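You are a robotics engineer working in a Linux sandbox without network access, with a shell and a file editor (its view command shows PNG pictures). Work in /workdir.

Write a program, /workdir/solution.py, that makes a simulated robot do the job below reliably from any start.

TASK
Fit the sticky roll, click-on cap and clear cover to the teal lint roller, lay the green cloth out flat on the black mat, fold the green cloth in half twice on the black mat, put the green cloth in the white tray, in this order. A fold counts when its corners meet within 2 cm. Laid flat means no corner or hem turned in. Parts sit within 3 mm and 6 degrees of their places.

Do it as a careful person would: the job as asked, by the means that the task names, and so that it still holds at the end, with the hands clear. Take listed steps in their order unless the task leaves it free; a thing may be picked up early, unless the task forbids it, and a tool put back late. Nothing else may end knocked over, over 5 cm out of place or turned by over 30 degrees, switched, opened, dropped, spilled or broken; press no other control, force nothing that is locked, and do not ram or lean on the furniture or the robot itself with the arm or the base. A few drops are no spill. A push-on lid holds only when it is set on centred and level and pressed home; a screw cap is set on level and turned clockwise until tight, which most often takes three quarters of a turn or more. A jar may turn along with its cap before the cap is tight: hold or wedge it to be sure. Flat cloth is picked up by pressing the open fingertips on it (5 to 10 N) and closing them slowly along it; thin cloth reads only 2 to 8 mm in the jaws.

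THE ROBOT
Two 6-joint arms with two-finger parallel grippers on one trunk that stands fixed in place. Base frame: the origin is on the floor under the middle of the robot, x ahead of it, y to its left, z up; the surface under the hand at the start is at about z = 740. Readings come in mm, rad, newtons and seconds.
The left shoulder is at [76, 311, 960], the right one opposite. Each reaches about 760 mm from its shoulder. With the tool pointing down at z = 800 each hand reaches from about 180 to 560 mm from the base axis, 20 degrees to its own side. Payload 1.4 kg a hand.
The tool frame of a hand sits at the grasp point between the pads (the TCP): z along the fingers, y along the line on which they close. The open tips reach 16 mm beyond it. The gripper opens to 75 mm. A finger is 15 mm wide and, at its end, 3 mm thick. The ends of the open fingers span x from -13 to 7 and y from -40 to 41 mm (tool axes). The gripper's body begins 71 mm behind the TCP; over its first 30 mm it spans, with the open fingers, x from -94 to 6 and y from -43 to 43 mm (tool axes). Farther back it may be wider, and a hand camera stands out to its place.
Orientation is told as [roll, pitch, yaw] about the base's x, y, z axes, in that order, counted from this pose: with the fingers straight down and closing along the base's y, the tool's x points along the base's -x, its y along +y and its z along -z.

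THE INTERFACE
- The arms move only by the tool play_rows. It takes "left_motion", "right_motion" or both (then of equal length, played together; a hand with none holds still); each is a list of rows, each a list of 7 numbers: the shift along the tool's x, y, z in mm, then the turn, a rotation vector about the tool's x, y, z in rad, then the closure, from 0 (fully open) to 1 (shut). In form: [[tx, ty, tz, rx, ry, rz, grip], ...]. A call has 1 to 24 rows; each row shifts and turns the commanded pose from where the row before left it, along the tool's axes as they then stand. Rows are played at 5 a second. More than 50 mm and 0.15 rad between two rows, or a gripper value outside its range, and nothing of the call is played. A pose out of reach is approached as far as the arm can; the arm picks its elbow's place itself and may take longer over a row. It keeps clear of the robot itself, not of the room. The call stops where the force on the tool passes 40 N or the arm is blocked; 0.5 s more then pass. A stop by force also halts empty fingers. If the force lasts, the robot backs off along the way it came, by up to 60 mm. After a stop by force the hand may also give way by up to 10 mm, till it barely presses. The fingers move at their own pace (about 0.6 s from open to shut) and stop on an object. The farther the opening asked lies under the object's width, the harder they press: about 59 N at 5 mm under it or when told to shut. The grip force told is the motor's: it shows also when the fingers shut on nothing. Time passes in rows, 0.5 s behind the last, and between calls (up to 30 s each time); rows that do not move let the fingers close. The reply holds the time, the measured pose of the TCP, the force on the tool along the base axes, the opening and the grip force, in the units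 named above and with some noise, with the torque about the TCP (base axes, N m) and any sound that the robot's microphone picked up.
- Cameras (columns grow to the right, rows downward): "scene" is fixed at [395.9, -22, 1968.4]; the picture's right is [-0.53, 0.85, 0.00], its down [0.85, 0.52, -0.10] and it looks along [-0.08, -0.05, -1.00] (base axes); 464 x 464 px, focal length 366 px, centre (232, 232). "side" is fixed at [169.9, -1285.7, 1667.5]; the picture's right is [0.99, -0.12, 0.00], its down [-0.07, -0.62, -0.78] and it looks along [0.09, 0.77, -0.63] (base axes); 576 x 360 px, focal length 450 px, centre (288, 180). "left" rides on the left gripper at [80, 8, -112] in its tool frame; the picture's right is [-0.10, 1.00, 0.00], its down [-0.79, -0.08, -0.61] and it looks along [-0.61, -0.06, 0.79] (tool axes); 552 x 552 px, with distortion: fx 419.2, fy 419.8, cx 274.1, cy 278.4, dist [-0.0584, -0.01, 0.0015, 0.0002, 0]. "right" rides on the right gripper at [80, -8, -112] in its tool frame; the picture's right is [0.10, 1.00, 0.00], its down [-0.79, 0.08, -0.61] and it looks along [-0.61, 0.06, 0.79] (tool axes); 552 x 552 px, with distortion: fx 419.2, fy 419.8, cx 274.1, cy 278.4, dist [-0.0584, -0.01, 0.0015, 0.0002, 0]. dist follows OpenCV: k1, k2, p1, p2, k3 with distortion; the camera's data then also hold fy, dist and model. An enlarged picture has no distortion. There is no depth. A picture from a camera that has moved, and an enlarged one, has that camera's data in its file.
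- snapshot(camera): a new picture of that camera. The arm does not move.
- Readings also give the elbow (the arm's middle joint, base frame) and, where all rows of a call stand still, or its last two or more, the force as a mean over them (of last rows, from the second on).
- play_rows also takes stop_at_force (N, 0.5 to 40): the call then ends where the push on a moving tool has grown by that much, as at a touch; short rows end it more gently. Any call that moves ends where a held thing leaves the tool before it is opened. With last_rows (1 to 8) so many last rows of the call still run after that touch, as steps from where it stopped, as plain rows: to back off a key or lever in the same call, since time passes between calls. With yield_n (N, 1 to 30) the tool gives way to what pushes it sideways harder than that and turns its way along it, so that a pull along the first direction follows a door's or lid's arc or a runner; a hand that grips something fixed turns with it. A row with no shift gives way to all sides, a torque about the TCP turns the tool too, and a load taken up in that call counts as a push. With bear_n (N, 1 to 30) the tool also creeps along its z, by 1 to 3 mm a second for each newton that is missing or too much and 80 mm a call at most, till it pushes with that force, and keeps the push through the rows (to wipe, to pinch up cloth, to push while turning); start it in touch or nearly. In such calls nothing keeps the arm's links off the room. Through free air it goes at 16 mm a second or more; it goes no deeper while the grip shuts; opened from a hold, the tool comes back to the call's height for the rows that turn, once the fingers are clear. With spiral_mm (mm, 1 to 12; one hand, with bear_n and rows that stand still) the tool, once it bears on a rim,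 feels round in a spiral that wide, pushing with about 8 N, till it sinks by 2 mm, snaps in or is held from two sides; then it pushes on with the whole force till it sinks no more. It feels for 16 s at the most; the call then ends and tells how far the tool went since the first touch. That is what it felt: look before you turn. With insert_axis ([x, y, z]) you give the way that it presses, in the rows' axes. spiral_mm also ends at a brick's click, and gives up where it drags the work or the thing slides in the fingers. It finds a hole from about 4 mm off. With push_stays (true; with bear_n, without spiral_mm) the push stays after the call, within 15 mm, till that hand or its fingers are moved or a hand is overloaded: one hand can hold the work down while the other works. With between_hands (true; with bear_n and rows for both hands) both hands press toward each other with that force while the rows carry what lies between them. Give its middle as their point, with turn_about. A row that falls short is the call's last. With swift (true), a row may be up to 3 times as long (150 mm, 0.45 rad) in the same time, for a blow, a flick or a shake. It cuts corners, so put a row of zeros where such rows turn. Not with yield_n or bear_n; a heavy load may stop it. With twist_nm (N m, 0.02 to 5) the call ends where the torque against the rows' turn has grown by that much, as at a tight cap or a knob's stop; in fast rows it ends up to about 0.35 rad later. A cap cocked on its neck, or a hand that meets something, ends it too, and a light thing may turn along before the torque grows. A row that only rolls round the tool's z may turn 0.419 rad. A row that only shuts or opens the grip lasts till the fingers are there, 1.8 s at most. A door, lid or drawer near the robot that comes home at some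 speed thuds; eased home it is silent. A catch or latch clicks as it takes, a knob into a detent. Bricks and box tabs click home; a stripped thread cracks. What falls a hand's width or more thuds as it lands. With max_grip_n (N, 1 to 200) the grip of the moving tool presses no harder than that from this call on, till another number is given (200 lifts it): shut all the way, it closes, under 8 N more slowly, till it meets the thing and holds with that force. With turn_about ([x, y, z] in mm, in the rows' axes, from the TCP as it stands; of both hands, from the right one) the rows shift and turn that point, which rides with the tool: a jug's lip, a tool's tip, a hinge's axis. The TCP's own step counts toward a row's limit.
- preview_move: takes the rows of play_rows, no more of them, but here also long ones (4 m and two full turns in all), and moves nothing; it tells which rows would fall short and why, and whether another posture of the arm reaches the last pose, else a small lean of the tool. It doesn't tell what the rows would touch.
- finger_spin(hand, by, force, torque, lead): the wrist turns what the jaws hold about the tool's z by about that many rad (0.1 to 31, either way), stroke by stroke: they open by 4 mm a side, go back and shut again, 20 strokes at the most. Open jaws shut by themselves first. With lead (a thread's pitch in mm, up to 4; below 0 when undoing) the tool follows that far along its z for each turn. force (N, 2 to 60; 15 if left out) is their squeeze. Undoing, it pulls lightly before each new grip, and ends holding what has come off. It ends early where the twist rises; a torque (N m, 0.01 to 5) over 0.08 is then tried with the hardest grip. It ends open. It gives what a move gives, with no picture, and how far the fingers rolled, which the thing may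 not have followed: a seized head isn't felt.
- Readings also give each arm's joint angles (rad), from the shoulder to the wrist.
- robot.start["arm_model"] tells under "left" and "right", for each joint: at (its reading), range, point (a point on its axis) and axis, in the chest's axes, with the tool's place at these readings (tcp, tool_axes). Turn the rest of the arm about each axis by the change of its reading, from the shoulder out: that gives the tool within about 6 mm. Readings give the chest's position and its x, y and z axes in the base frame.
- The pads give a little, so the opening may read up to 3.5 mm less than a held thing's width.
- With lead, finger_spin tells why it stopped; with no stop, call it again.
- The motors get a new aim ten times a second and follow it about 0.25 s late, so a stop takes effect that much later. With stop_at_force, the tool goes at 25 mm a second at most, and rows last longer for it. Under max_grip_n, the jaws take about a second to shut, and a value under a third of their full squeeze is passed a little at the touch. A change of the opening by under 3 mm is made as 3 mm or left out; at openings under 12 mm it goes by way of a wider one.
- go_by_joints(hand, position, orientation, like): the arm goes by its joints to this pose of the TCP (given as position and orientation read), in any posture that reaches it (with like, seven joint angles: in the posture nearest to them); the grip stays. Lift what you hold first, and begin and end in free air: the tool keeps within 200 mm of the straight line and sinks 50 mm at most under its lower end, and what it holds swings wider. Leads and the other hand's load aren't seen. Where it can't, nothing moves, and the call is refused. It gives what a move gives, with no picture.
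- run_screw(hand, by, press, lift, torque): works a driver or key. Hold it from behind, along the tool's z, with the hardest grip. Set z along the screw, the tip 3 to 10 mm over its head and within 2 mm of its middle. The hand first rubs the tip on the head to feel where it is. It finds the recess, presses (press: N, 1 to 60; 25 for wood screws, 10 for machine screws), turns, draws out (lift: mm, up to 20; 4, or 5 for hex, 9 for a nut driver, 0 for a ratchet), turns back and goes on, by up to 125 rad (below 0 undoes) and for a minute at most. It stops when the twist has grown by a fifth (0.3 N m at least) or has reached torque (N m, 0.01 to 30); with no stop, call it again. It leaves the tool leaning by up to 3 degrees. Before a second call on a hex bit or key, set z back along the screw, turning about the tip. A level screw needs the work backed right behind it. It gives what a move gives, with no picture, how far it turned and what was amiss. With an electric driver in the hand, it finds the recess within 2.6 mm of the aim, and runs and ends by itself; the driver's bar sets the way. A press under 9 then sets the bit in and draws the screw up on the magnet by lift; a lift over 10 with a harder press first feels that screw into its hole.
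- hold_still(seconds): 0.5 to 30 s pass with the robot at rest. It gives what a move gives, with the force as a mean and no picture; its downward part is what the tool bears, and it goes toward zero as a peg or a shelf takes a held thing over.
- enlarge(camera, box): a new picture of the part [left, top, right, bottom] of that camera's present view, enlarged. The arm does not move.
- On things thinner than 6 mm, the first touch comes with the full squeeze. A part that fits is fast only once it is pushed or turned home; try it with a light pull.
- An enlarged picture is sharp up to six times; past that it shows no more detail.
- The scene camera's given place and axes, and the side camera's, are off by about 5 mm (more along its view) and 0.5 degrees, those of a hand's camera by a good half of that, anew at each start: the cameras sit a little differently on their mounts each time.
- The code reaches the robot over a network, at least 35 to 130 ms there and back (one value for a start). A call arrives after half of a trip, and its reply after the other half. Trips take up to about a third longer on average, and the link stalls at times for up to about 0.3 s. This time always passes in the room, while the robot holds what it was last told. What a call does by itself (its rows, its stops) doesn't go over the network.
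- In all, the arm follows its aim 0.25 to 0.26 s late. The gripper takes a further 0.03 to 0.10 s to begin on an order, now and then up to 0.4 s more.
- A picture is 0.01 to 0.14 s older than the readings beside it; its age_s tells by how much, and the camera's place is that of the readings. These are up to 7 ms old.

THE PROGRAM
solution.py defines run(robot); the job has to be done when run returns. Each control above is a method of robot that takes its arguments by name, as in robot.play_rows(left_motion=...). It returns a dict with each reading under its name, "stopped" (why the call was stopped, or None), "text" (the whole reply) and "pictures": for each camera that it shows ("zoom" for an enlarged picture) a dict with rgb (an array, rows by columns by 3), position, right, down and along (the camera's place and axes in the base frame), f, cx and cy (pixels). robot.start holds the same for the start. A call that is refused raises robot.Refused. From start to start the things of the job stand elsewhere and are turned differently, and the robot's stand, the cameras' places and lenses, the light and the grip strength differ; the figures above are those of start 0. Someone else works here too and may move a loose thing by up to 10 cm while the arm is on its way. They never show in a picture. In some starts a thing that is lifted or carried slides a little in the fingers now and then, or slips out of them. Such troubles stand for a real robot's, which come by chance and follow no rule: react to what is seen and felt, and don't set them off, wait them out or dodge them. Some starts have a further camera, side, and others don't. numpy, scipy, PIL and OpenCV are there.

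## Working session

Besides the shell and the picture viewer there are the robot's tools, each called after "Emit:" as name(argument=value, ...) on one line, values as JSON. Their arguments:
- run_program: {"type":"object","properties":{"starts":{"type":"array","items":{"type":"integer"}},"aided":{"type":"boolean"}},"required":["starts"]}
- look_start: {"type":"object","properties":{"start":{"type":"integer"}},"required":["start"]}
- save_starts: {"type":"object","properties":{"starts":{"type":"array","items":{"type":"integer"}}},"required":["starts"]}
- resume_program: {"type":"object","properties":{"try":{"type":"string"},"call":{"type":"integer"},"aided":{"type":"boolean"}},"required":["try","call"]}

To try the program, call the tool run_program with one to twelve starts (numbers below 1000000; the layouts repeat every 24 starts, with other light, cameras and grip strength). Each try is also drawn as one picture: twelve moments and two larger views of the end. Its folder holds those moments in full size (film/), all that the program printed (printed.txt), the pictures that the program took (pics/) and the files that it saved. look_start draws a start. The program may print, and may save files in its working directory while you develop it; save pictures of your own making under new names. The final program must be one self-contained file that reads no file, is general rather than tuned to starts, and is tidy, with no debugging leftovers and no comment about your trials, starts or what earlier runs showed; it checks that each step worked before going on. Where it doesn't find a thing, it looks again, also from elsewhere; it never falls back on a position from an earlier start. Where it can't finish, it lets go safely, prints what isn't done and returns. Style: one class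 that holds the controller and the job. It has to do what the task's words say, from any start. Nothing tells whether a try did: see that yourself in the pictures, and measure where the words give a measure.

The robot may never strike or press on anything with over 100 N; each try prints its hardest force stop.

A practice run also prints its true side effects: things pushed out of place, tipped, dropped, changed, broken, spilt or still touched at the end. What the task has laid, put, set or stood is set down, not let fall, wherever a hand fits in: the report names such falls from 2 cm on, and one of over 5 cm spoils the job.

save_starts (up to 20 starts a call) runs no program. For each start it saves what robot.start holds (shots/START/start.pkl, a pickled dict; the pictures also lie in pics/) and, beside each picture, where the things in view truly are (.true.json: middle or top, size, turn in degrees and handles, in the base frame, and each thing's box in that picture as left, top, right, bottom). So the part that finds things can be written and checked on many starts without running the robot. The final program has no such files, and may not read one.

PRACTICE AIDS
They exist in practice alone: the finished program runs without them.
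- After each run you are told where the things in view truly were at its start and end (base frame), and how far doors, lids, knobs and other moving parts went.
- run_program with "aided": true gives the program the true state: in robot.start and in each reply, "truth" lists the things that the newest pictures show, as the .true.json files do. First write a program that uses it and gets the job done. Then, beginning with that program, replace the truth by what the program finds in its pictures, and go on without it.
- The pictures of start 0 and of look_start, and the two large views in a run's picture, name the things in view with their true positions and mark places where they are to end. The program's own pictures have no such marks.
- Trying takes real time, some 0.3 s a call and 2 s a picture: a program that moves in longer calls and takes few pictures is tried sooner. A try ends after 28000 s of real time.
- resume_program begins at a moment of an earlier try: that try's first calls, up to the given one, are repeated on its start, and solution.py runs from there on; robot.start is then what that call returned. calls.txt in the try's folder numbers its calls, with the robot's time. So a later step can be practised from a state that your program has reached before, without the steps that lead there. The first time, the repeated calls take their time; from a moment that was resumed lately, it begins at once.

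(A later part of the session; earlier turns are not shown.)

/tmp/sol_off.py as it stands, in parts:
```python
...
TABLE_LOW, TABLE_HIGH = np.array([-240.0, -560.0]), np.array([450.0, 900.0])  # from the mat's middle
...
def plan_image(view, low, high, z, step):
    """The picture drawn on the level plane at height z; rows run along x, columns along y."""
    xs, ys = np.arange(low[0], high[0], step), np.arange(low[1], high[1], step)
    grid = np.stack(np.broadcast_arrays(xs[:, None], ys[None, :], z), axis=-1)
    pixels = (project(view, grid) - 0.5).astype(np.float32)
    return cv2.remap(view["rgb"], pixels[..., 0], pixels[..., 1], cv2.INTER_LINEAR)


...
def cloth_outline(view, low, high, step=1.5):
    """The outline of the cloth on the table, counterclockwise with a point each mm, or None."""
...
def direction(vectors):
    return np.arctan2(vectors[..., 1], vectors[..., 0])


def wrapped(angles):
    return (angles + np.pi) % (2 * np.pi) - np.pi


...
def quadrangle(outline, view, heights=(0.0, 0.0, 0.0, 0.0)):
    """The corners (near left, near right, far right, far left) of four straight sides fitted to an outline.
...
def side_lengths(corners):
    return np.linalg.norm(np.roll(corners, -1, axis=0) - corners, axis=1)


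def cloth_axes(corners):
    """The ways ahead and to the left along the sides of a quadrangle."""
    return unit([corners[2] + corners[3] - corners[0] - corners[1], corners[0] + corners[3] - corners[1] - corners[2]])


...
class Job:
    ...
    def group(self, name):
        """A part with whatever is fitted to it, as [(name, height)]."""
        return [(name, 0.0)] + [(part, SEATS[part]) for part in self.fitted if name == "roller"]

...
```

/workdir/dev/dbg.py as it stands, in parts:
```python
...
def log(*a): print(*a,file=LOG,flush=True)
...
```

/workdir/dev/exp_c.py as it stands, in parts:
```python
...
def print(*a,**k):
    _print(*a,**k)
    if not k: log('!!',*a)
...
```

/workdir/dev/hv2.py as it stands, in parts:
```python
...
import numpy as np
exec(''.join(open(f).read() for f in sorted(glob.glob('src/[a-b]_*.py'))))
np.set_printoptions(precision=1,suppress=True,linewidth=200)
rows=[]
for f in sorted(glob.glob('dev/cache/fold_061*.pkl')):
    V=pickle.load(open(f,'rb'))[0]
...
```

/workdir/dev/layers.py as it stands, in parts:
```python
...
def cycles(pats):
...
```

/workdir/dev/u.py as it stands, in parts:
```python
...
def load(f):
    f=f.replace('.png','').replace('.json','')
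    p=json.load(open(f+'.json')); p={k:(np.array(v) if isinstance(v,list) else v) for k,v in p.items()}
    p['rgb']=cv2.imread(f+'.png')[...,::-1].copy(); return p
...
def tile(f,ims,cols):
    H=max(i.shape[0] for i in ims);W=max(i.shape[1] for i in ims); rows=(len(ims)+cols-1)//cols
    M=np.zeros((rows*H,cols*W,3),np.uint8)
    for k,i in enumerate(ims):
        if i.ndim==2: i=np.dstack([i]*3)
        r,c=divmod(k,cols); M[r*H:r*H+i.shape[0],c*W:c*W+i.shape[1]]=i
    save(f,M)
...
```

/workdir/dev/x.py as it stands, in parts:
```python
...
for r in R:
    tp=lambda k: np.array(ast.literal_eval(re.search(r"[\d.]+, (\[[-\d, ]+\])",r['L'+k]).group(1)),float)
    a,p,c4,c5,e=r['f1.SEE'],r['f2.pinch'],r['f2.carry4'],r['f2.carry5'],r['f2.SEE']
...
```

View /workdir/dev/t.png

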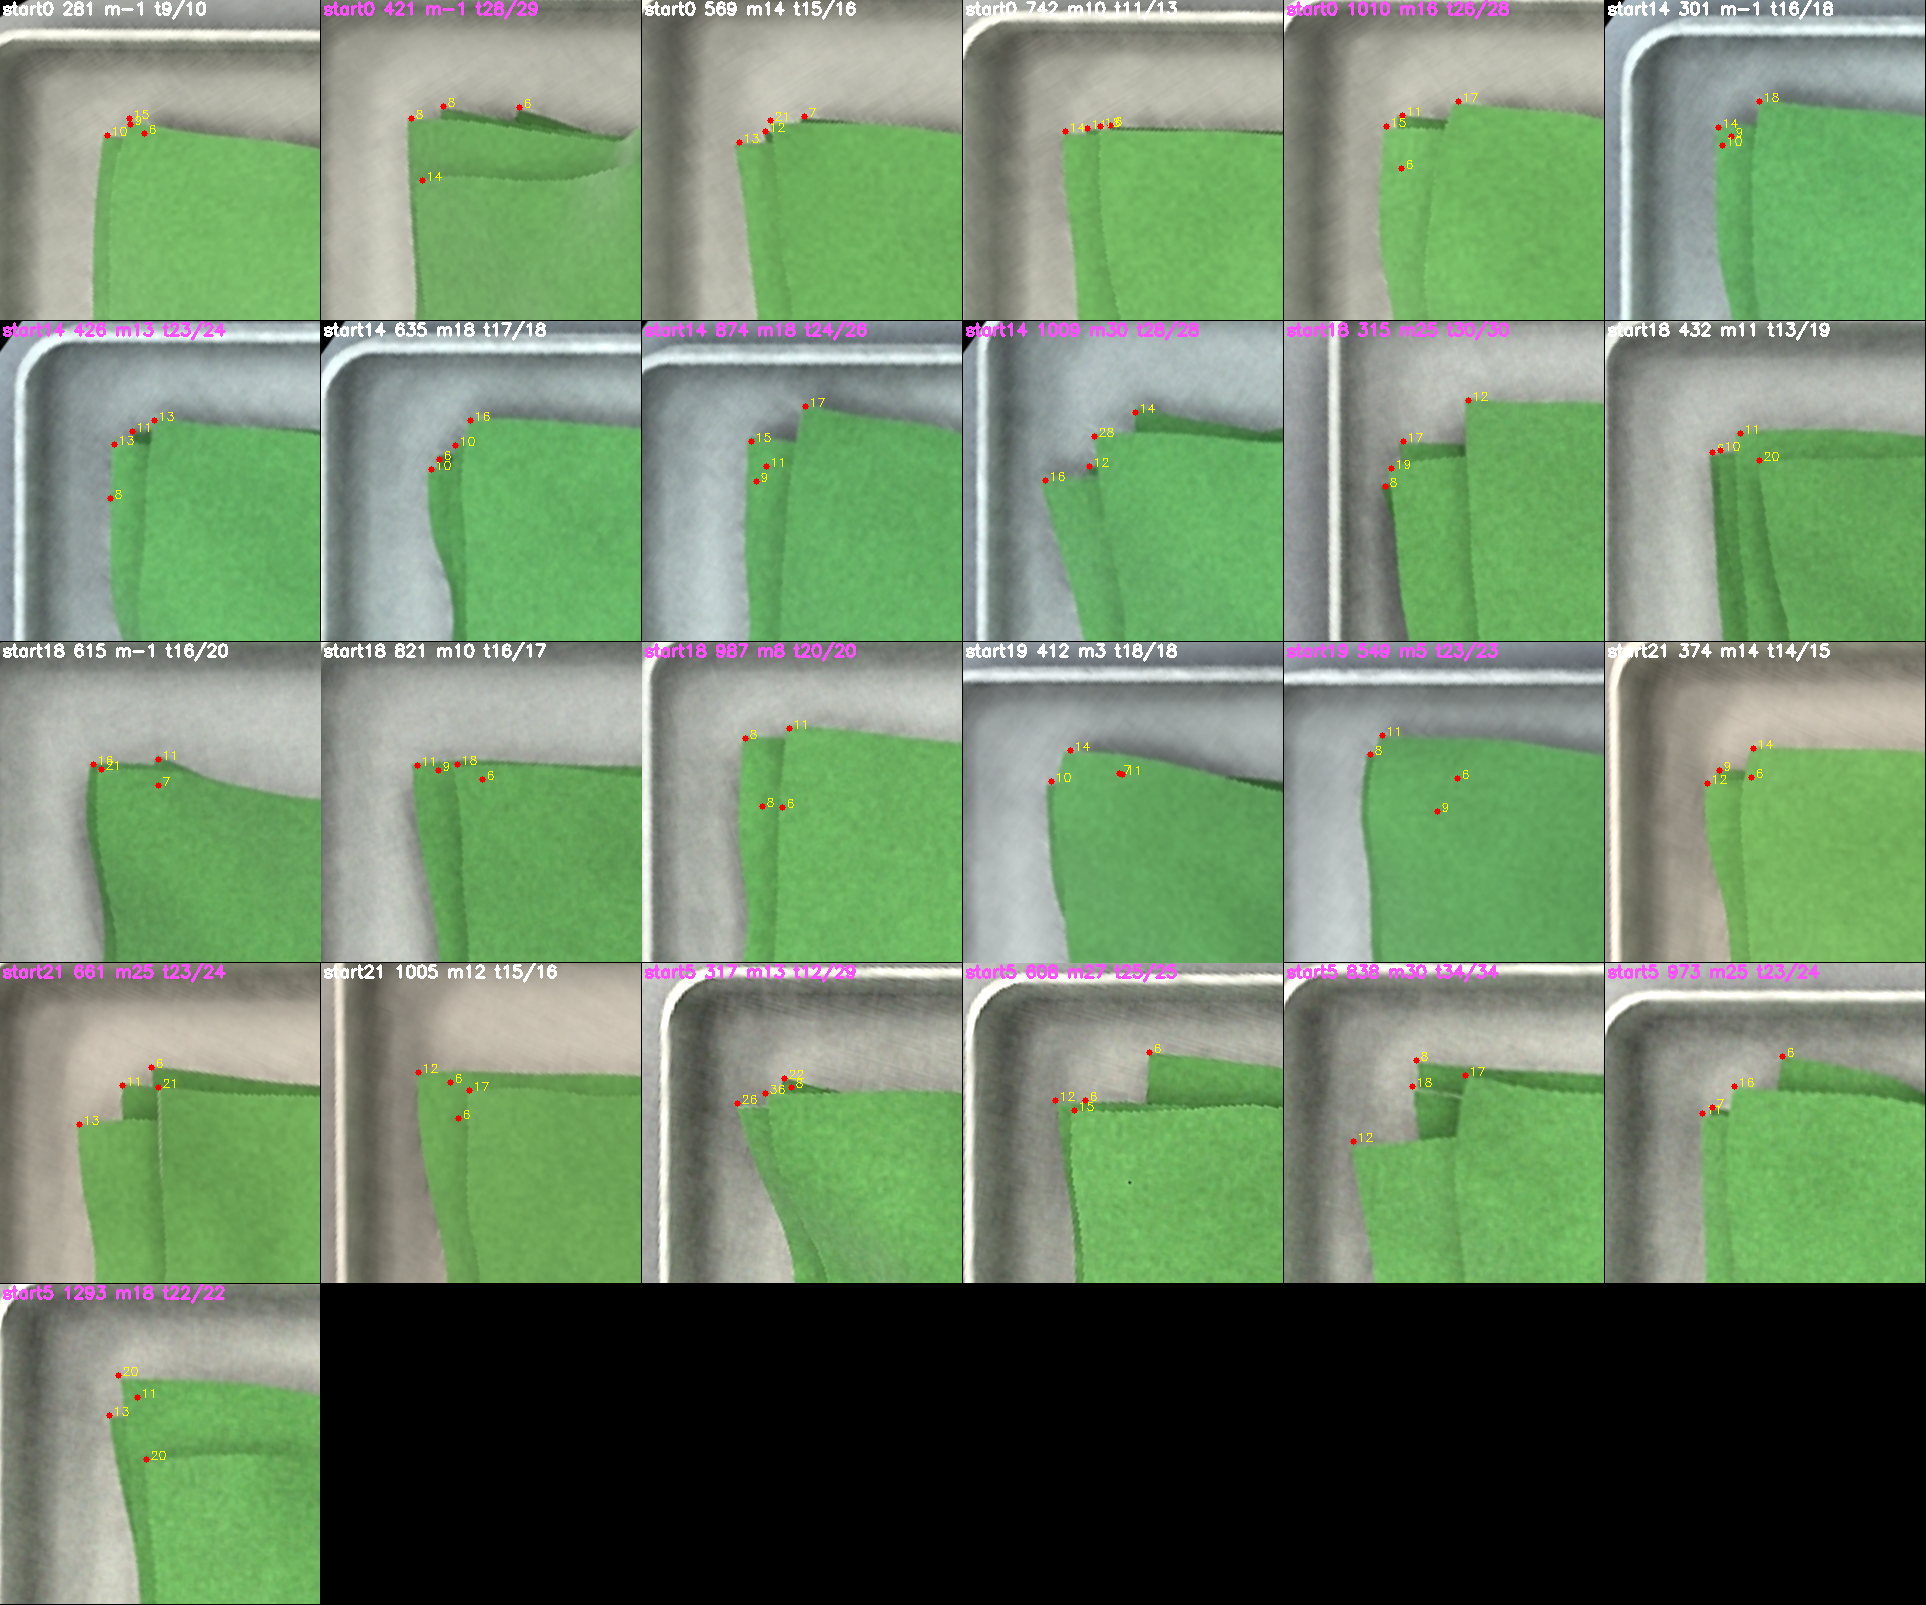

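```bash
cd /workdir && cat > dev/f1.py <<'E'
import sys; sys.path.insert(0,'dev')
from layers import *
for r in cycles(sys.argv[1:]):
    if 'f1.SEE' not in r: continue
    p=r['Lf1.pinch']; oris=re.findall(r"\], (\[[-\d]+, [-\d]+\])\)",p)
    tp=lambda k: [np.array(ast.literal_eval(x),float) for x in re.findall(r"[\d.]+, (\[[-\d, ]+\])",r['L'+k].split('[[')[0])]
    F=r['flat']; s=f"{r['run'][4:]:8}{r['n']:6} near {F[3,0]:.0f},{F[3,1]:.0f} {F[0,0]:.0f},{F[0,1]:.0f} ori {''.join(oris).replace(' ',''):20} LL"
    for k in ('f1.carry4','f1.carry5','f1.opened','f1.smoothed'): s+=' %3d'%(r[k][3,0]-F[3,0]) if k in r else '  - '
    s+=' UL'
    for k in ('f1.carry5','f1.opened','f1.smoothed'): s+=' %3d'%(r[k][2,0]-F[3,0]) if k in r else '  - '
    s+=' tip %3d'%(tp('f1.carry5')[0][0]-F[3,0])+' | LR'
    for k in ('f1.carry4','f1.carry5','f1.opened','f1.smoothed'): s+=' %3d'%(r[k][0,0]-F[0,0]) if k in r else '  - '
    s+=' UR'
    for k in ('f1.carry5','f1.opened','f1.smoothed'): s+=' %3d'%(r[k][1,0]-F[0,0]) if k in r else '  - '
    s+=' tip %3d'%(tp('f1.carry5')[1][0]-F[0,0])
    a=r['f1.SEE']; print(s,(a[2]-a[3])[:2].astype(int),(a[1]-a[0])[:2].astype(int))
E
python3 dev/f1.py '061*' '040*'; grep -n -A14 '#351 .*FLAT' runs/061_start0/log.txt | cut -c1-250
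```

```text
start50 #232   near 281,121 272,-189 ori [-87,29][88,29]      LL   0   1   1  -3 UL  35  13  -5 tip  34 | LR   6  -2  -4  -5 UR  38  11   5 tip  38 [-2 -9] [10 -9]
start51 #314   near 264,158 274,-153 ori [-88,4][90,25]       LL   7   7   4   3 UL  31   7  -4 tip  32 | LR   3  -8  -9 -10 UR  36  24   2 tip  36 [ -7 -11] [12 -5]
start55 #279   near 251,124 254,-186 ori [-89,13][90,4]       LL   6   5   5   4 UL  34  15   3 tip  34 | LR   6  -1   0  -1 UR  33  11   1 tip  32 [-1 -9] [ 2 -6]
start59 #232   near 252,124 248,-188 ori [-90,13][89,5]       LL  12  10   7   5 UL  42  12  -3 tip  42 | LR   5  -2  -1  -2 UR  33  14   5 tip  34 [ -8 -14] [ 7 -8]
start61 #264   near 264,152 277,-157 ori [-88,17][90,21]      LL  10   9   9   8 UL  38  24  -8 tip  39 | LR  14  12   9   8 UR  46  30  19 tip  45 [-16 -22] [11 -8]
start61 #347   near 269,154 276,-159 ori [-86,20][90,25]      LL   5   6   4   3 UL  38  14  -2 tip  38 | LR   6   1   0  -2 UR  37  50   7 tip  36 [ -5 -15] [  9 -10]
start61 #450   near 261,153 268,-157 ori [-89,16][90,16]      LL  11   9  10   9 UL  40  24   5 tip  41 | LR  13   8   7   7 UR  38  15  10 tip  37 [ -4 -14] [ 3 -5]
start62 #249   near 268,70 268,-242 ori [-87,33][90,6]       LL  10  11   9   8 UL  42  19  11 tip  42 | LR   3  -8  -8  -9 UR  31  11   1 tip  31 [ 3 -9] [10 -3]
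start0  #214   near 256,22 265,-288 ori [-88,34][91,4]       LL  14  13  11  10 UL  44  16   8 tip  42 | LR   6   3   2   1 UR  34  16   2 tip  32 [-2 -5] [1 2]
start0  #351   near 270,22 263,-285 ori [-87,30][92,5]       LL  18  17  15  10 UL  58  50 -15 tip  57 | LR   8   6   6   3 UR  39  19   4 tip  37 [-25 -13] [  1 -10]
start0  #500   near 258,23 264,-288 ori [-86,34][92,4]       LL  19  24  25  23 UL  53  42  18 tip  52 | LR   8   3   3   0 UR  35  18  -1 tip  33 [-5 -8] [-1 -5]
start0  #673   near 275,22 260,-284 ori [-84,42][87,5]       LL   9   7   1   0 UL  41  53   3 tip  38 | LR   6   3   3   1 UR  34  15  -1 tip  32 [ 3 -7] [-2 -3]
start0  #940   near 267,26 261,-285 ori [-89,38][90,4]       LL   9   5   2   1 UL  42  14   0 tip  40 | LR  18  15  15  13 UR  53  38  10 tip  52 [-1 -5] [-3 -2]
start14 #228   near 264,70 260,-241 ori [-89,32][88,5]       LL   7   7   7   6 UL  36  14   6 tip  35 | LR   4  -4  -6  -7 UR  34  12  -1 tip  34 [ 0 -8] [ 6 -4]
start14 #353   near 266,73 265,-240 ori [-88,33][90,5]       LL  10   9   7   5 UL  39  14   5 tip  38 | LR   5   2   0  -1 UR  30  11  10 tip  30 [ 0 -9] [11 -5]
start14 #565   near 264,76 267,-238 ori [-88,34][90,12]      LL  18  16  16  11 UL  55  46  14 tip  54 | LR   9   6   2   2 UR  42  13   5 tip  42 [  3 -10] [ 3 -3]
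start14 #803   near 271,77 266,-234 ori [-88,39][88,9]       LL  13  13  10   8 UL  46  15  11 tip  45 | LR   6  -2  -3  -4 UR  34  20   0 tip  34 [ 3 -6] [ 4 -2]
start14 #940   near 277,72 267,-239 ori [-82,34][88,9]       LL   2   0  -1  -2 UL  27   9   9 tip  26 | LR   7   0   1  -4 UR  32  14  -3 tip  33 [ 11 -11] [1 4]
start18 #247   near 252,155 256,-155 ori [-88,5][91,16]       LL   1   1   0  -1 UL  25   6   5 tip  27 | LR  10   6   3   2 UR  38  14   6 tip  38 [ 6 -6] [ 4 -1]
start18 #363   near 264,156 257,-155 ori [-92,13][88,12]      LL  23  26  25  23 UL  58  40  21 tip  58 | LR  12  10  10   9 UR  39  49   9 tip  40 [ -2 -15] [ 0 -2]
start18 #543   near 267,157 271,-158 ori [-89,13][89,25]      LL   2  -2  -2  -2 UL  31   9  -2 tip  31 | LR  14  12   9   8 UR  44  28   4 tip  44 [ 0 -4] [-4 -4]
start18 #753   near 253,153 264,-159 ori [-88,5][90,21]       LL  16  16  16  14 UL  39  22  -5 tip  39 | LR   7  10   5   2 UR  36  16  -9 tip  36 [-19 -17] [-11  -4]
start18 #918   near 257,115 283,-192 ori [-83,9][88,29]       LL   6   4   5   3 UL  33  11  -1 tip  33 | LR  10   8   7   4 UR  30  20  12 tip  33 [-4 -9] [ 8 -7]
start19 #344   near 253,154 256,-158 ori [-88,12][91,5]       LL   5   0   0  -2 UL  31  11  -3 tip  32 | LR   8   9   9   7 UR  36  18   7 tip  35 [-1 -4] [0 2]
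start19 #479   near 256,155 258,-151 ori [-88,12][91,9]       LL   1  -1  -2  -3 UL  33  13   0 tip  33 | LR  12  13  13  10 UR  39  33  28 tip  37 [ 3 -6] [18  2]
start21 #303   near 265,26 271,-285 ori [-86,29][84,16]      LL   6   4   4   2 UL  36  19   2 tip  37 | LR  27  33  30  29 UR  65  47  26 tip  66 [ 0 -5] [-3 -2]
start21 #470   near 270,9 276,-301 ori [-86,38][91,12]      LL   8   7   6   4 UL  39  14   2 tip  40 | LR   6  -2  -1  -2 UR  38  19  -1 tip  38 [-2 -3] [ 1 -5]
start21 #594   near 264,16 273,-291 ori [-88,34][90,9]       LL   3   1  -3  -5 UL  31  11  -6 tip  32 | LR   0  -2  -3  -5 UR  28   9  -5 tip  27 [-1 -1] [ 0 -4]
start21 #771   near 265,28 265,-285 ori [-89,37][89,5]       LL  16  10   1   1 UL  53  52 -33 tip  53 | LR   8  14  18  17 UR  36  30   7 tip  35 [-34 -13] [-10  -4]
start21 #934   near 275,26 268,-283 ori [-91,42][88,5]       LL  28  20  18  16 UL  65  50  -9 tip  64 | LR   4   3   3   0 UR  37  17  -1 tip  37 [-25  -7] [-1 -4]
start5  #246   near 254,25 255,-288 ori [-87,42][89,5]       LL   6   4   1   0 UL  41  18   4 tip  39 | LR   7   4   3   3 UR  36  17   3 tip  36 [ 4 -3] [0 1]
start5  #538   near 253,19 254,-292 ori [-87,38][91,5]       LL   5   3  -2  -3 UL  35  10  -5 tip  35 | LR   6   2   2   1 UR  37  17   5 tip  36 [-2 -4] [ 4 -3]
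start5  #768   near 255,26 254,-288 ori [-88,42][89,5]       LL  13   8  18  13 UL  43  39  21 tip  43 | LR   7   5   4   4 UR  39  18   3 tip  38 [ 8 -2] [-1  5]
start5  #904   near 260,20 253,-292 ori [-86,42][90,5]       LL   9   7   2   0 UL  42  16   4 tip  40 | LR   8   2   1   1 UR  38  18   4 tip  37 [ 4 -5] [ 3 -1]
start5  #1225  near 258,20 252,-290 ori [-87,42][90,5]       LL  40  39  38  36 UL  95  95  10 tip  94 | LR   6   3   3   3 UR  40  22   9 tip  39 [-26 -12] [ 6 -7]
104:#351 t=639 r=806 FLAT [[261, 28], [265, -287], [583, -278], [573, 40]]
105-checkpoint flat at call 351
106-#358 t=653 r=819  pinch ['first_fold'] [('l', 3.0, [546, 24, 740], [-87, 30]), ('r', 3.4, [555, -264, 737], [92, 5])] [[555, -279, 742], [266, -286, 745], [270, 27, 756], [545, 35, 742]] open 0.95 top 757
107-#359 t=657 r=829   carry 4 [(3.0, [326, 17, 796]), (3.0, [330, -271, 798])] [[332, -285, 800], [271, -276, 745], [288, 35, 756], [327, 26, 798]] open 0.48 top 815
108-#360 t=657 r=830   farthest left [284.3  30.2]
109-#361 t=657 r=831   farthest right [ 271.2 -275.9]
110-#362 t=660 r=836   carry 5 [(3.0, [327, 13, 754]), (3.4, [300, -273, 749])] [[302, -287, 750], [269, -275, 745], [287, 37, 755], [328, 23, 757]] open 0.48 top 771
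111-#365 t=662 r=842  targets {'left': [323, 17], 'right': [300, -274]}
112-#366 t=668 r=851    opened [[282, -284, 767], [269, -275, 745], [285, 37, 755], [320, -17, 787]] open 0.51 top 787
113-#369 t=673 r=858  smoothed [[267, -285, 754], [266, -275, 744], [280, 40, 748], [255, 27, 755]] open 0.53 top 760
114-#373 t=679 r=863 SEE A=51.1 sides [323, 153, 325, 162] stray 8.3 [[267, -285, 754], [266, -275, 744], [280, 40, 748], [255, 27, 755]] open 0.53 top 760
115-   gaps [2.9 2. ]
116-#373 t=679 r=863 FOLD1 [321, 153, 323, 162]
117-checkpoint f1 at call 373
118-#379 t=692 r=876  pinch ['second_fold'] [('r', 6.5, [326, 4, 740], [2, 6])] [[265, -270, 754], [264, -259, 744], [308, 35, 745], [269, 40, 746]] open 0.48 top 770
```

```bash
cd /workdir && cat > dev/hv3.py <<'E'
import sys,pickle,glob,re,ast; sys.path.insert(0,'dev')
import numpy as np
exec(''.join(open(f).read() for f in sorted(glob.glob('src/[a-b]_*.py'))))
np.set_printoptions(precision=1,suppress=True,linewidth=200)
rows=[]
for f in sorted(glob.glob('dev/cache/fold_061*.pkl')):
    V=pickle.load(open(f,'rb'))[0]; LOG=open('runs/'+f.split('fold_')[1][:-4]+'/log.txt').read().split('\n')
    for a,v in zip(V,V[1:]):
        H=[h for h in v['hands'] if 'second' in h['tag']]
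        if not H or 'folded' not in a: continue
        n=int(a['tag'].split()[0]); L=[l for l in LOG if l.startswith('#') and n<int(l.split()[0][1:])<=int(v['tag'].split()[0])]
        tp=lambda key: np.array(ast.literal_eval(re.search(r"[\d.]+, (\[[-\d, ]+\])",[l for l in L if key in l][0]).group(1)),float)[:2]
        ori=re.search(r"\], (\[[-\d]+, [-\d]+\])\)",[l for l in L if 'pinch' in l][0]).group(1)
        c=a['folded'][0][0]; ahead,left=cloth_axes(c); M=np.array([ahead,left]); idx=np.argsort(a['C'][:,1]); A=a['C'][idx][:,:2]; E=v['C'][idx][:,:2]; h=H[0]; B=h['C'][idx][:,:2]
        start=c[0]+0.45*(c[3]-c[0]); end=c[1]+0.45*(c[2]-c[1])
        miss=M@(tp('pinch')-start+23*left); tg=np.array(ast.literal_eval(re.search(r"(\[[-\d, ]+\])",[l for l in L if 'targets' in l][0]).group(1)))
        lm=M@(tp('carry 5')-tg)
        d=M@(E[2:].mean(0)-E[:2].mean(0))
        rows.append([*miss,*lm,(start-c[0])@ahead,(end-c[1])@ahead,*(M@(c[0]-A[2:].mean(0))),*(M@(c[1]-A[:2].mean(0))),(B[:2].mean(0)-A[:2].mean(0))@ahead,np.degrees(wrapped(direction(ahead)-direction(left)+np.pi/2)),*d])
        print(a['run'][4:].ljust(8),a['tag'].split()[0].ljust(5),np.round(rows[-1]).astype(int),ori,np.round(start),np.round(side_lengths(c)))
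X=np.array(rows); names='mx my lmx lmy dl dr eLx eLy eRx eRy rot skew dx dy'.split(); print(names); print(X.mean(0)); print(X.std(0))
np.set_printoptions(precision=2)
def fit(t,ks):
    A=np.c_[X[:,[names.index(k) for k in ks]],np.ones(len(X))]; y=X[:,names.index(t)]; b=np.linalg.lstsq(A,y,rcond=None)[0]; print(t,ks,b,'res',np.std(y-A@b).round(1))
fit('dx',['mx']);fit('dx',['mx','dl','dr']);fit('dx',['mx','dl','dr','skew']);fit('dx',['mx','dl','dr','eLx','eRx']);fit('dx',['mx','dl','dr','eLx','eRx','rot']);fit('dx',['rot']);fit('rot',['mx']);fit('rot',['mx','dl','dr','skew']);fit('rot',['mx','dl','dr','eLx','eRx'])
E
python3 dev/hv3.py
```

```text
start0   235   [ -2 -19  -1   0  70  70   0   2   2   2   1  -1   4   3] [0, 6] [334.  27.] [314. 155. 319. 155.]
start0   373   [ -3 -12   0   2  73  69 -12   3   1  -4  -1   0  14  -6] [2, 6] [328.  39.] [321. 153. 323. 162.]
start0   523   [ -2 -13  -1   1  69  69   0   5  -2  -3  -2  -1   8  -8] [-3, 6] [348.  33.] [323. 154. 316. 154.]
start0   695   [  3 -18  -1   2  67  70  -1   3   0  -1   1   0   0   2] [-2, 6] [342.  26.] [317. 155. 322. 148.]
start0   963   [ -2 -15  -2   1  68  69   1   1   4   1   0  -1   1   6] [1, 7] [336.  27.] [313. 153. 320. 152.]
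start14  253   [ -1 -20   0   4  68  69   2   3  -1  -3   1   1  -2   2] [-1, 7] [340.  72.] [322. 153. 320. 151.]
start14  378   [ -2 -17   0   4  69  70   0   3  -6  -5   1   2  -4   3] [2, 6] [340.  74.] [323. 156. 320. 153.]
start14  587   [ -1 -20   0   2  70  69  -1   2  -1  -1   1   1  -1   6] [0, 6] [346.  81.] [313. 154. 318. 156.]
start14  827   [  0 -19   0   3  70  70  -3   0  -4  -3   2   0 -10   3] [-2, 6] [347.  78.] [319. 155. 319. 156.]
start14  963   [ -4 -19   0   2  70  69  -3   0   1  -4  -4   2  15  -9] [0, 6] [348.  70.] [313. 154. 323. 156.]
start18  268   [  1 -14   0  -1  70  71  -6  -2  -1  -2   0   0   7   4] [3, 6] [319. 156.] [313. 158. 321. 157.]
start18  385   [ -4 -16   0  -1  69  72  -2   5   1  -3  -2   0   2   5] [-1, 13] [354. 159.] [319. 160. 319. 154.]
start18  568   [ -4 -14  -1  -2  70  72  -1  -1  -3  -2   0   1   3  -5] [4, 10] [334. 155.] [317. 160. 321. 155.]
start18  772   [ -1 -11   1  -4  70  71  -4   6  -5  -3  -2   1   4 -12] [3, 10] [324. 163.] [321. 157. 319. 155.]
start18  939   [ -1 -10  -2  -5  71  71  -1   2  -2  -7  -3   2   1 -15] [9, 7] [326. 125.] [323. 159. 319. 157.]
start19  364   [  0 -16   0   6  69  70   1   2   0  -2  -2   1   4 -18] [3, 7] [320. 157.] [319. 156. 319. 154.]
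start19  502   [ -5 -21   1   1  69  70   1   3  -8  -5  -3   1  -7 -25] [5, 7] [324. 157.] [321. 156. 318. 153.]
start21  327   [  1 -20   4   2  72  72  -3   2  -2  -3   1   1   2   1] [8, 7] [335.  25.] [320. 159. 317. 159.]
start21  493   [ -2 -23  -2  -2  72  70  -2   1   0  -4  10   1 -13  -2] [2, 7] [343.  13.] [321. 155. 316. 160.]
start21  615   [ -6 -16  -1  -1  69  70  -2  -1  -1  -2  -6   0  15 -10] [3, 6] [326.  24.] [315. 156. 323. 153.]
start21  959   [ -5 -20  -2   0  72  70 -10  -1   3  -3  -1  -1  13 -10] [-1, 6] [340.  36.] [314. 155. 319. 160.]
start5   270   [ -6 -17  -2   1  70  69  -1   0   1   1  -2   0   8   4] [1, 6] [325.  29.] [316. 154. 317. 156.]
start5   560   [ -1 -15   3   5  69  71   0   2  -1  -2   0   0   3  -3] [2, 6] [318.  25.] [320. 157. 319. 153.]
start5   792   [ -5 -14   0   0  69  71  -6   1   0  -2  -6  -1  14  -4] [-1, 6] [335.  29.] [317. 157. 315. 154.]
start5   926   [ -3 -18   0   2  70  71  -3   2   0  -2  -1   1   3   2] [1, 7] [329.  23.] [320. 157. 318. 156.]
start5   1245  [ -4 -20  -2  -2  70  70 -10   2   0  -2   1  -1  11   1] [-2, 7] [342.  24.] [314. 155. 316. 157.]
['mx', 'my', 'lmx', 'lmy', 'dl', 'dr', 'eLx', 'eLy', 'eRx', 'eRy', 'rot', 'skew', 'dx', 'dy']
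[ -2.4 -16.9  -0.3   0.8  69.9  70.1  -2.5   1.7  -0.9  -2.4  -0.6   0.4   3.7  -3.3]
[2.2 3.3 1.5 2.5 1.3 0.9 3.5 1.9 2.6 1.8 3.  1.  7.4 8. ]
dx ['mx'] [-1.55  0.03] res 6.5
dx ['mx', 'dl', 'dr'] [-1.5   0.43 -0.78 24.67] res 6.5
dx ['mx', 'dl', 'dr', 'skew'] [ -1.23   0.71  -0.17  -2.2  -36.25] res 6.2
dx ['mx', 'dl', 'dr', 'eLx', 'eRx'] [ -1.19  -1.88   0.36  -1.23   0.92 104.84] res 4.8
dx ['mx', 'dl', 'dr', 'eLx', 'eRx', 'rot'] [ -0.07   0.52  -0.3   -0.7    1.11  -1.71 -13.13] res 2.8
dx ['rot'] [-1.64  2.65] res 5.4
rot ['mx'] [0.59 0.77] res 2.7
rot ['mx', 'dl', 'dr', 'skew'] [  0.68   0.9   -0.43   0.12 -31.39] res 2.4
rot ['mx', 'dl', 'dr', 'eLx', 'eRx'] [  0.65   1.4   -0.39   0.31   0.11 -68.84] res 2.3
```

```bash
cd /workdir && grep -h -B3 -A3 "neatly" runs/061*/printed.txt | head -5; for s in 0 14 18 19 21 5; do echo == $s; cat runs/061_start$s/printed.txt | cut -c1-100; grep -h "tray \[" runs/061_start$s/log.txt | cut -c1-70 | paste - -; done; sed -n 1,80p src/b_parts.py
```

```text
Trying again: the cloth is not neatly folded
Trying again: the cloth is not neatly folded
Trying again: the fingers missed the cloth
Trying again: the cloth could not be carried: stopped in row 5 (right hand): the held thing left the tool; the commanded pose is now the measured one
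Trying again: the fingers missed the cloth
== 0
Trying again: the cloth is not neatly folded
Trying again: the cloth is not neatly folded
Trying again: the fingers missed the cloth
Trying again: the cloth could not be carried: stopped in row 5 (right hand): the held thing left the
Trying again: the fingers missed the cloth
Trying again: the fingers missed the cloth
Trying again: the fingers missed the cloth
Trying again: the fingers missed the cloth
#259 t=426 r=484 tray [ -91.4 -379.5] 0.0	#279 t=470 r=556 tray [-107.4 -379.5] 0.0
#399 t=720 r=931 tray [ -91.4 -377.5] 0.0	#419 t=765 r=1010 tray [ -91.4 -379.5] 0.0
#547 t=1032 r=1438 tray [ -91.4 -377.5] 0.0	#567 t=1076 r=1516 tray [ -91.4 -379.5] 0.0
#720 t=1348 r=1987 tray [ -91.4 -377.5] 0.0	#740 t=1393 r=2066 tray [-109.4 -379.5] 0.0
#988 t=1938 r=3000 tray [ -91.4 -377.5] 0.0	#1008 t=1983 r=3090 tray [ -91.4 -379.5] 0.0
== 14
Trying again: the cloth is not neatly folded
Trying again: the cloth could not be carried: it slipped out of the fingers
Trying again: the cloth could not be carried: stopped in row 5 (right hand): the held thing left the
Trying again: the fingers missed the cloth
Trying again: the cloth could not be carried: stopped in row 5 (left hand): the held thing left the 
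Trying again: the cloth is not all in the tray
#279 t=431 r=508 tray [ -93.4 -380.7] 0.0	#299 t=475 r=573 tray [-115.4 -380.7] 0.0
#404 t=674 r=855 tray [ -93.4 -380.7] 0.0	#424 t=716 r=921 tray [-105.4 -380.7] 0.0
#613 t=1107 r=1563 tray [ -93.4 -380.7] 0.0	#633 t=1149 r=1633 tray [-103.4 -380.7] 0.0
#852 t=1604 r=2396 tray [ -91.4 -380.7] 0.0	#872 t=1647 r=2474 tray [-105.4 -356.7] 0.0
#987 t=1872 r=2828 tray [ -91.4 -380.7] 0.0	#1007 t=1915 r=2899 tray [-105.4 -380.7] 0.0
== 18
Trying again: the cloth is not neatly folded
Trying again: the fingers missed the cloth
Trying again: the fingers missed the cloth
Trying again: the fingers missed the cloth
#293 t=506 r=604 tray [ -88.  -380.8] 0.0	#313 t=551 r=667 tray [ -88.  -380.8] 0.0
#410 t=756 r=1004 tray [ -88.  -380.8] 0.0	#430 t=799 r=1092 tray [ -88.  -380.8] 0.0
#593 t=1131 r=1665 tray [ -88.  -380.8] 0.0	#613 t=1175 r=1757 tray [ -88.  -380.8] 0.0
#799 t=1582 r=2446 tray [ -88.  -380.8] 0.0	#819 t=1632 r=2533 tray [ -88.  -360.8] 0.0
#966 t=1920 r=2968 tray [ -88.  -380.8] 0.0	#985 t=1963 r=3044 tray [ -88.  -362.8] 0.0
== 19
Trying again: the fingers missed the cloth
Trying again: the arms were stopped on their way
Trying again: the cloth is not all in the tray
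Trying again: the fingers missed the cloth
Trying again: the cloth is not all in the tray
Trying again: the fingers missed the cloth
Trying again: the fingers missed the cloth
Trying again: the fingers missed the cloth
Trying again: the fingers missed the cloth
#391 t=698 r=908 tray [ -89.2 -381. ] 0.0	#410 t=744 r=988 tray [-125.2 -353. ] -2.0
#528 t=968 r=1350 tray [ -89.2 -381. ] 0.0	#547 t=1010 r=1413 tray [-129.2 -357. ] -6.000000000000001
== 21
Trying again: the cloth could not be carried: stopped in row 4 (left hand): the held thing left the 
Trying again: the cloth could not be carried: stopped in row 5 (right hand): the held thing left the
Trying again: the fingers missed the cloth
Trying again: the cloth is not neatly folded
Trying again: the cloth is not neatly folded
#352 t=628 r=740 tray [ -86.4 -379.9] 0.0	#372 t=672 r=823 tray [ -86.4 -379.9] 0.0
#639 t=1244 r=1764 tray [ -86.4 -379.9] 0.0	#659 t=1292 r=1842 tray [ -86.4 -379.9] 0.0
#983 t=2010 r=3060 tray [ -86.4 -379.9] 0.0	#1003 t=2054 r=3134 tray [ -86.4 -379.9] 0.0
== 5
Trying again: the cloth could not be carried: stopped in row 5 (right hand): the held thing left the
Trying again: the cloth could not be carried: stopped in row 3 (left hand): the held thing left the 
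Trying again: the cloth could not be carried: stopped in row 4 (right hand): the held thing left the
Trying again: the cloth could not be carried: stopped in row 4 (left hand): the held thing left the 
Trying again: the fingers missed the cloth
Trying again: the cloth could not be carried: stopped in row 5 (right hand): the held thing left the
Trying again: the fingers missed the cloth
Trying again: no clear way for the left arm
Trying again: no clear way for the left arm
Trying again: no clear way for the left arm
Trying again: the fingers missed the cloth
#295 t=475 r=557 tray [ -91.4 -379.1] 0.0	#315 t=520 r=619 tray [ -91.4 -379.1] 0.0
#586 t=1142 r=1576 tray [ -91.4 -379.1] 0.0	#606 t=1186 r=1672 tray [ -91.4 -379.1] 0.0
#816 t=1624 r=2384 tray [ -91.4 -379.1] 0.0	#836 t=1670 r=2460 tray [ -91.4 -379.1] 0.0
#951 t=1914 r=2874 tray [ -91.4 -379.1] 0.0	#971 t=1959 r=2949 tray [ -91.4 -379.1] 0.0
#1271 t=2662 r=4012 tray [ -91.4 -379.1] 0.0	#1291 t=2707 r=4095 tray [ -91.4 -379.1] 0.0
# ---------------------------------------------------------------- round parts

# Profiles from foot to top as (radius, height, whether the ring there shows as an edge).
PROFILES = {
    "roller": np.array([(0, 0, 0), (34, 0, 0), (34, 6, 1), (14, 14, 0), (11, 30, 0), (13, 62, 0), (27.5, 66, 0),
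                        (27.5, 73, 1), (26.5, 74, 0), (17, 74, 0), (17, 171, 1), (14, 174, 1), (8, 174, 0),
                        (8, 182.3, 1), (6.8, 183.5, 0), (0, 183.5, 0)]),
    "roll": np.array([(0, 0, 0), (24, 0, 1), (24, 100, 1), (18, 100, 1), (0, 100, 0)], float),
    "cap": np.array([(0, 0, 0), (21, 0, 1), (21, 11.5, 0), (19.5, 13, 0), (0, 13, 0)]),
    "cover": np.array([(0, 0, 0), (27.5, 0, 1), (27.5, 5.5, 1), (27.5, 118.4, 1), (25.9, 120, 1), (0, 120, 0)])}
# Where each part is held: its width and the height there, and the point of the tool that goes to its axis.
GRIPS = {"roller": (34.0, 150.0, (-3, 0, 0)), "roll": (48.0, 70.0, (-3, 0, 0)),
         "cap": (42.0, 8.0, (-1, 0, 12)), "cover": (55.0, 88.0, (-3, 0, 0)),
         "roller with roll": (16.0, 181.0, (-1, 0, 12)), "roller with cap": (42.0, 183.0, (-1, 0, 12))}
LYING = {"roller": deg(95.5), "roll": deg(90), "cap": deg(90), "cover": deg(90)}  # how far each can tip over
SEATS = {"roll": 74.0, "cap": 175.0, "cover": 74.0}  # height of each part's foot on the roller
TURNS = deg(np.arange(-180, 180, 15))
SPINS = make_pose(np.zeros(3), turn(2, TURNS))  # turns of a part about its axis, which all look alike
CIRCLE = SPINS[:, :3, 0]


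def part_height(name):
    return PROFILES[name][-1, 1]


def part_radius(name):
    return PROFILES[name][:, 0].max()


def standing(place, height=0.0, yaw=0.0):
    """The pose of an upright part whose foot is so high over a place."""
    return make_pose(place + height * UP, turn(2, yaw))


def lifted(pose, height):
    """A part's pose moved along its own axis."""
    return shifted(pose, height * pose[..., :3, 2])


def midpoint(name, pose):
    return lifted(pose, part_height(name) / 2)[..., :3, 3]


def resting(name, place, tip, yaw=0.0):
    """The pose of a part that rests on a place, with its top tipped over by an angle toward `yaw`."""
    radii, heights, _ = PROFILES[name].T
    foot = -part_height(name) / 2 * np.sin(tip), 0.0, np.max(radii * abs(np.sin(tip)) - heights * np.cos(tip))
    return standing(place, 0.0, yaw) @ make_pose(foot, turn(1, tip))


def upright(pose):
    return pose[2, 2] > 0.9


def on_end(pose):
    return abs(pose[2, 2]) > 0.9


def settled(name, pose):
    """The pose in which a part comes to rest on the table, from one that is near to it."""
    place = on_table(midpoint(name, pose))
    if abs(pose[2, 2]) > 0.4:
        return resting(name, place, np.pi * (pose[2, 2] < 0), bearing("left", place))
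    return resting(name, place, LYING[name], direction(pose[:2, 2]))


def turned_over(name, pose):
    return pose @ make_pose(part_height(name) * UP, turn(0, np.pi))


def on_table(points):
    return np.insert(np.asarray(points, float)[..., :2], 2, TABLE, axis=-1)


def around(place, radius, low, high):
    """The corners of an upright box about a place, between two heights over the table."""
    return np.array([[place[0] + x, place[1] + y, TABLE + z]
                     for x in (-radius, radius) for y in (-radius, radius) for z in (low, high)])
```

```bash
cd /workdir && cat > dev/tq.py <<'E'
import sys,pickle,glob; sys.path.insert(0,'dev')
from u import tile
import numpy as np
exec(''.join(open(f).read() for f in sorted(glob.glob('src/[a-b]_*.py'))))
np.set_printoptions(precision=1,suppress=True,linewidth=200)
ims=[]
for f in sorted(glob.glob('dev/cache/fold_061*.pkl')):
    for v in pickle.load(open(f,'rb'))[0]:
        C=v['C']
        if C[:,1].mean()>v['mat'][1]-260 or np.ptp(C[:,1])>100: continue
        o=cloth_outline(v,v['mat'][:2]+TABLE_LOW,v['mat'][:2]+TABLE_HIGH); c,s=quadrangle(o,v,(10,10,18,18))
        print(v['run'],v['tag'].split()[0],side_lengths(c),round(s,1),'folded' in v)
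        m=c.mean(0); im=plan_image(v,m-130,m+130,750,0.8).copy()
        cv2.polylines(im,[((c-m+130)/0.8)[:,::-1].astype(np.int32)],True,(255,0,0)); cv2.putText(im,v['run'][4:]+' '+v['tag'].split()[0]+' %.0f'%s,(2,14),0,0.5,(255,255,0),1); ims.append(im)
tile('dev/t.png',ims,5)
E
python3 dev/tq.py
```

```text
061_start0 281 [123.9 151.3 173.2 164.7] 14.0 False
061_start0 421 [118.  156.1 177.5 162. ] 15.1 False
061_start0 569 [166.3 151.6 164.8 156.1] 5.9 True
061_start0 742 [166.7 150.  165.9 157.5] 6.3 True
061_start0 1010 [163.2 150.6 160.5 156. ] 5.2 True
061_start14 301 [133.5 153.2 163.6 157.2] 11.7 False
061_start14 426 [158.8 152.4 150.2 160.9] 6.9 True
061_start14 635 [149.3 154.9 157.1 156.6] 6.3 True
061_start14 874 [160.9 156.  156.8 157. ] 9.0 True
061_start14 1009 [164.5 153.8 156.1 159.1] 8.8 True
061_start18 315 [161.4 149.  148.8 162.9] 9.5 True
061_start18 432 [151.7 159.2 156.1 158.7] 7.5 True
061_start18 615 [121.9 144.  161.3 163.2] 13.0 False
061_start18 821 [163.7 156.1 153.7 159.8] 6.5 True
061_start18 987 [162.4 155.7 156.6 162.4] 7.5 True
061_start19 412 [152.9 153.5 161.1 153.5] 6.3 True
061_start19 549 [158.5 156.2 168.3 156.8] 6.2 True
061_start21 374 [161.2 152.3 156.4 161.2] 6.1 True
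061_start21 661 [166.9 153.5 157.3 159.1] 11.2 True
061_start21 1005 [162.3 145.4 154.9 158.7] 7.2 True
061_start5 317 [152.6 147.  160.5 156.9] 8.1 True
061_start5 608 [158.6 154.7 164.2 157.6] 8.4 True
061_start5 838 [166.5 155.3 158.  157. ] 12.1 True
061_start5 973 [158.7 154.5 160.8 155.8] 7.9 True
061_start5 1293 [156.4 155.9 156.3 157.5] 7.2 True
```

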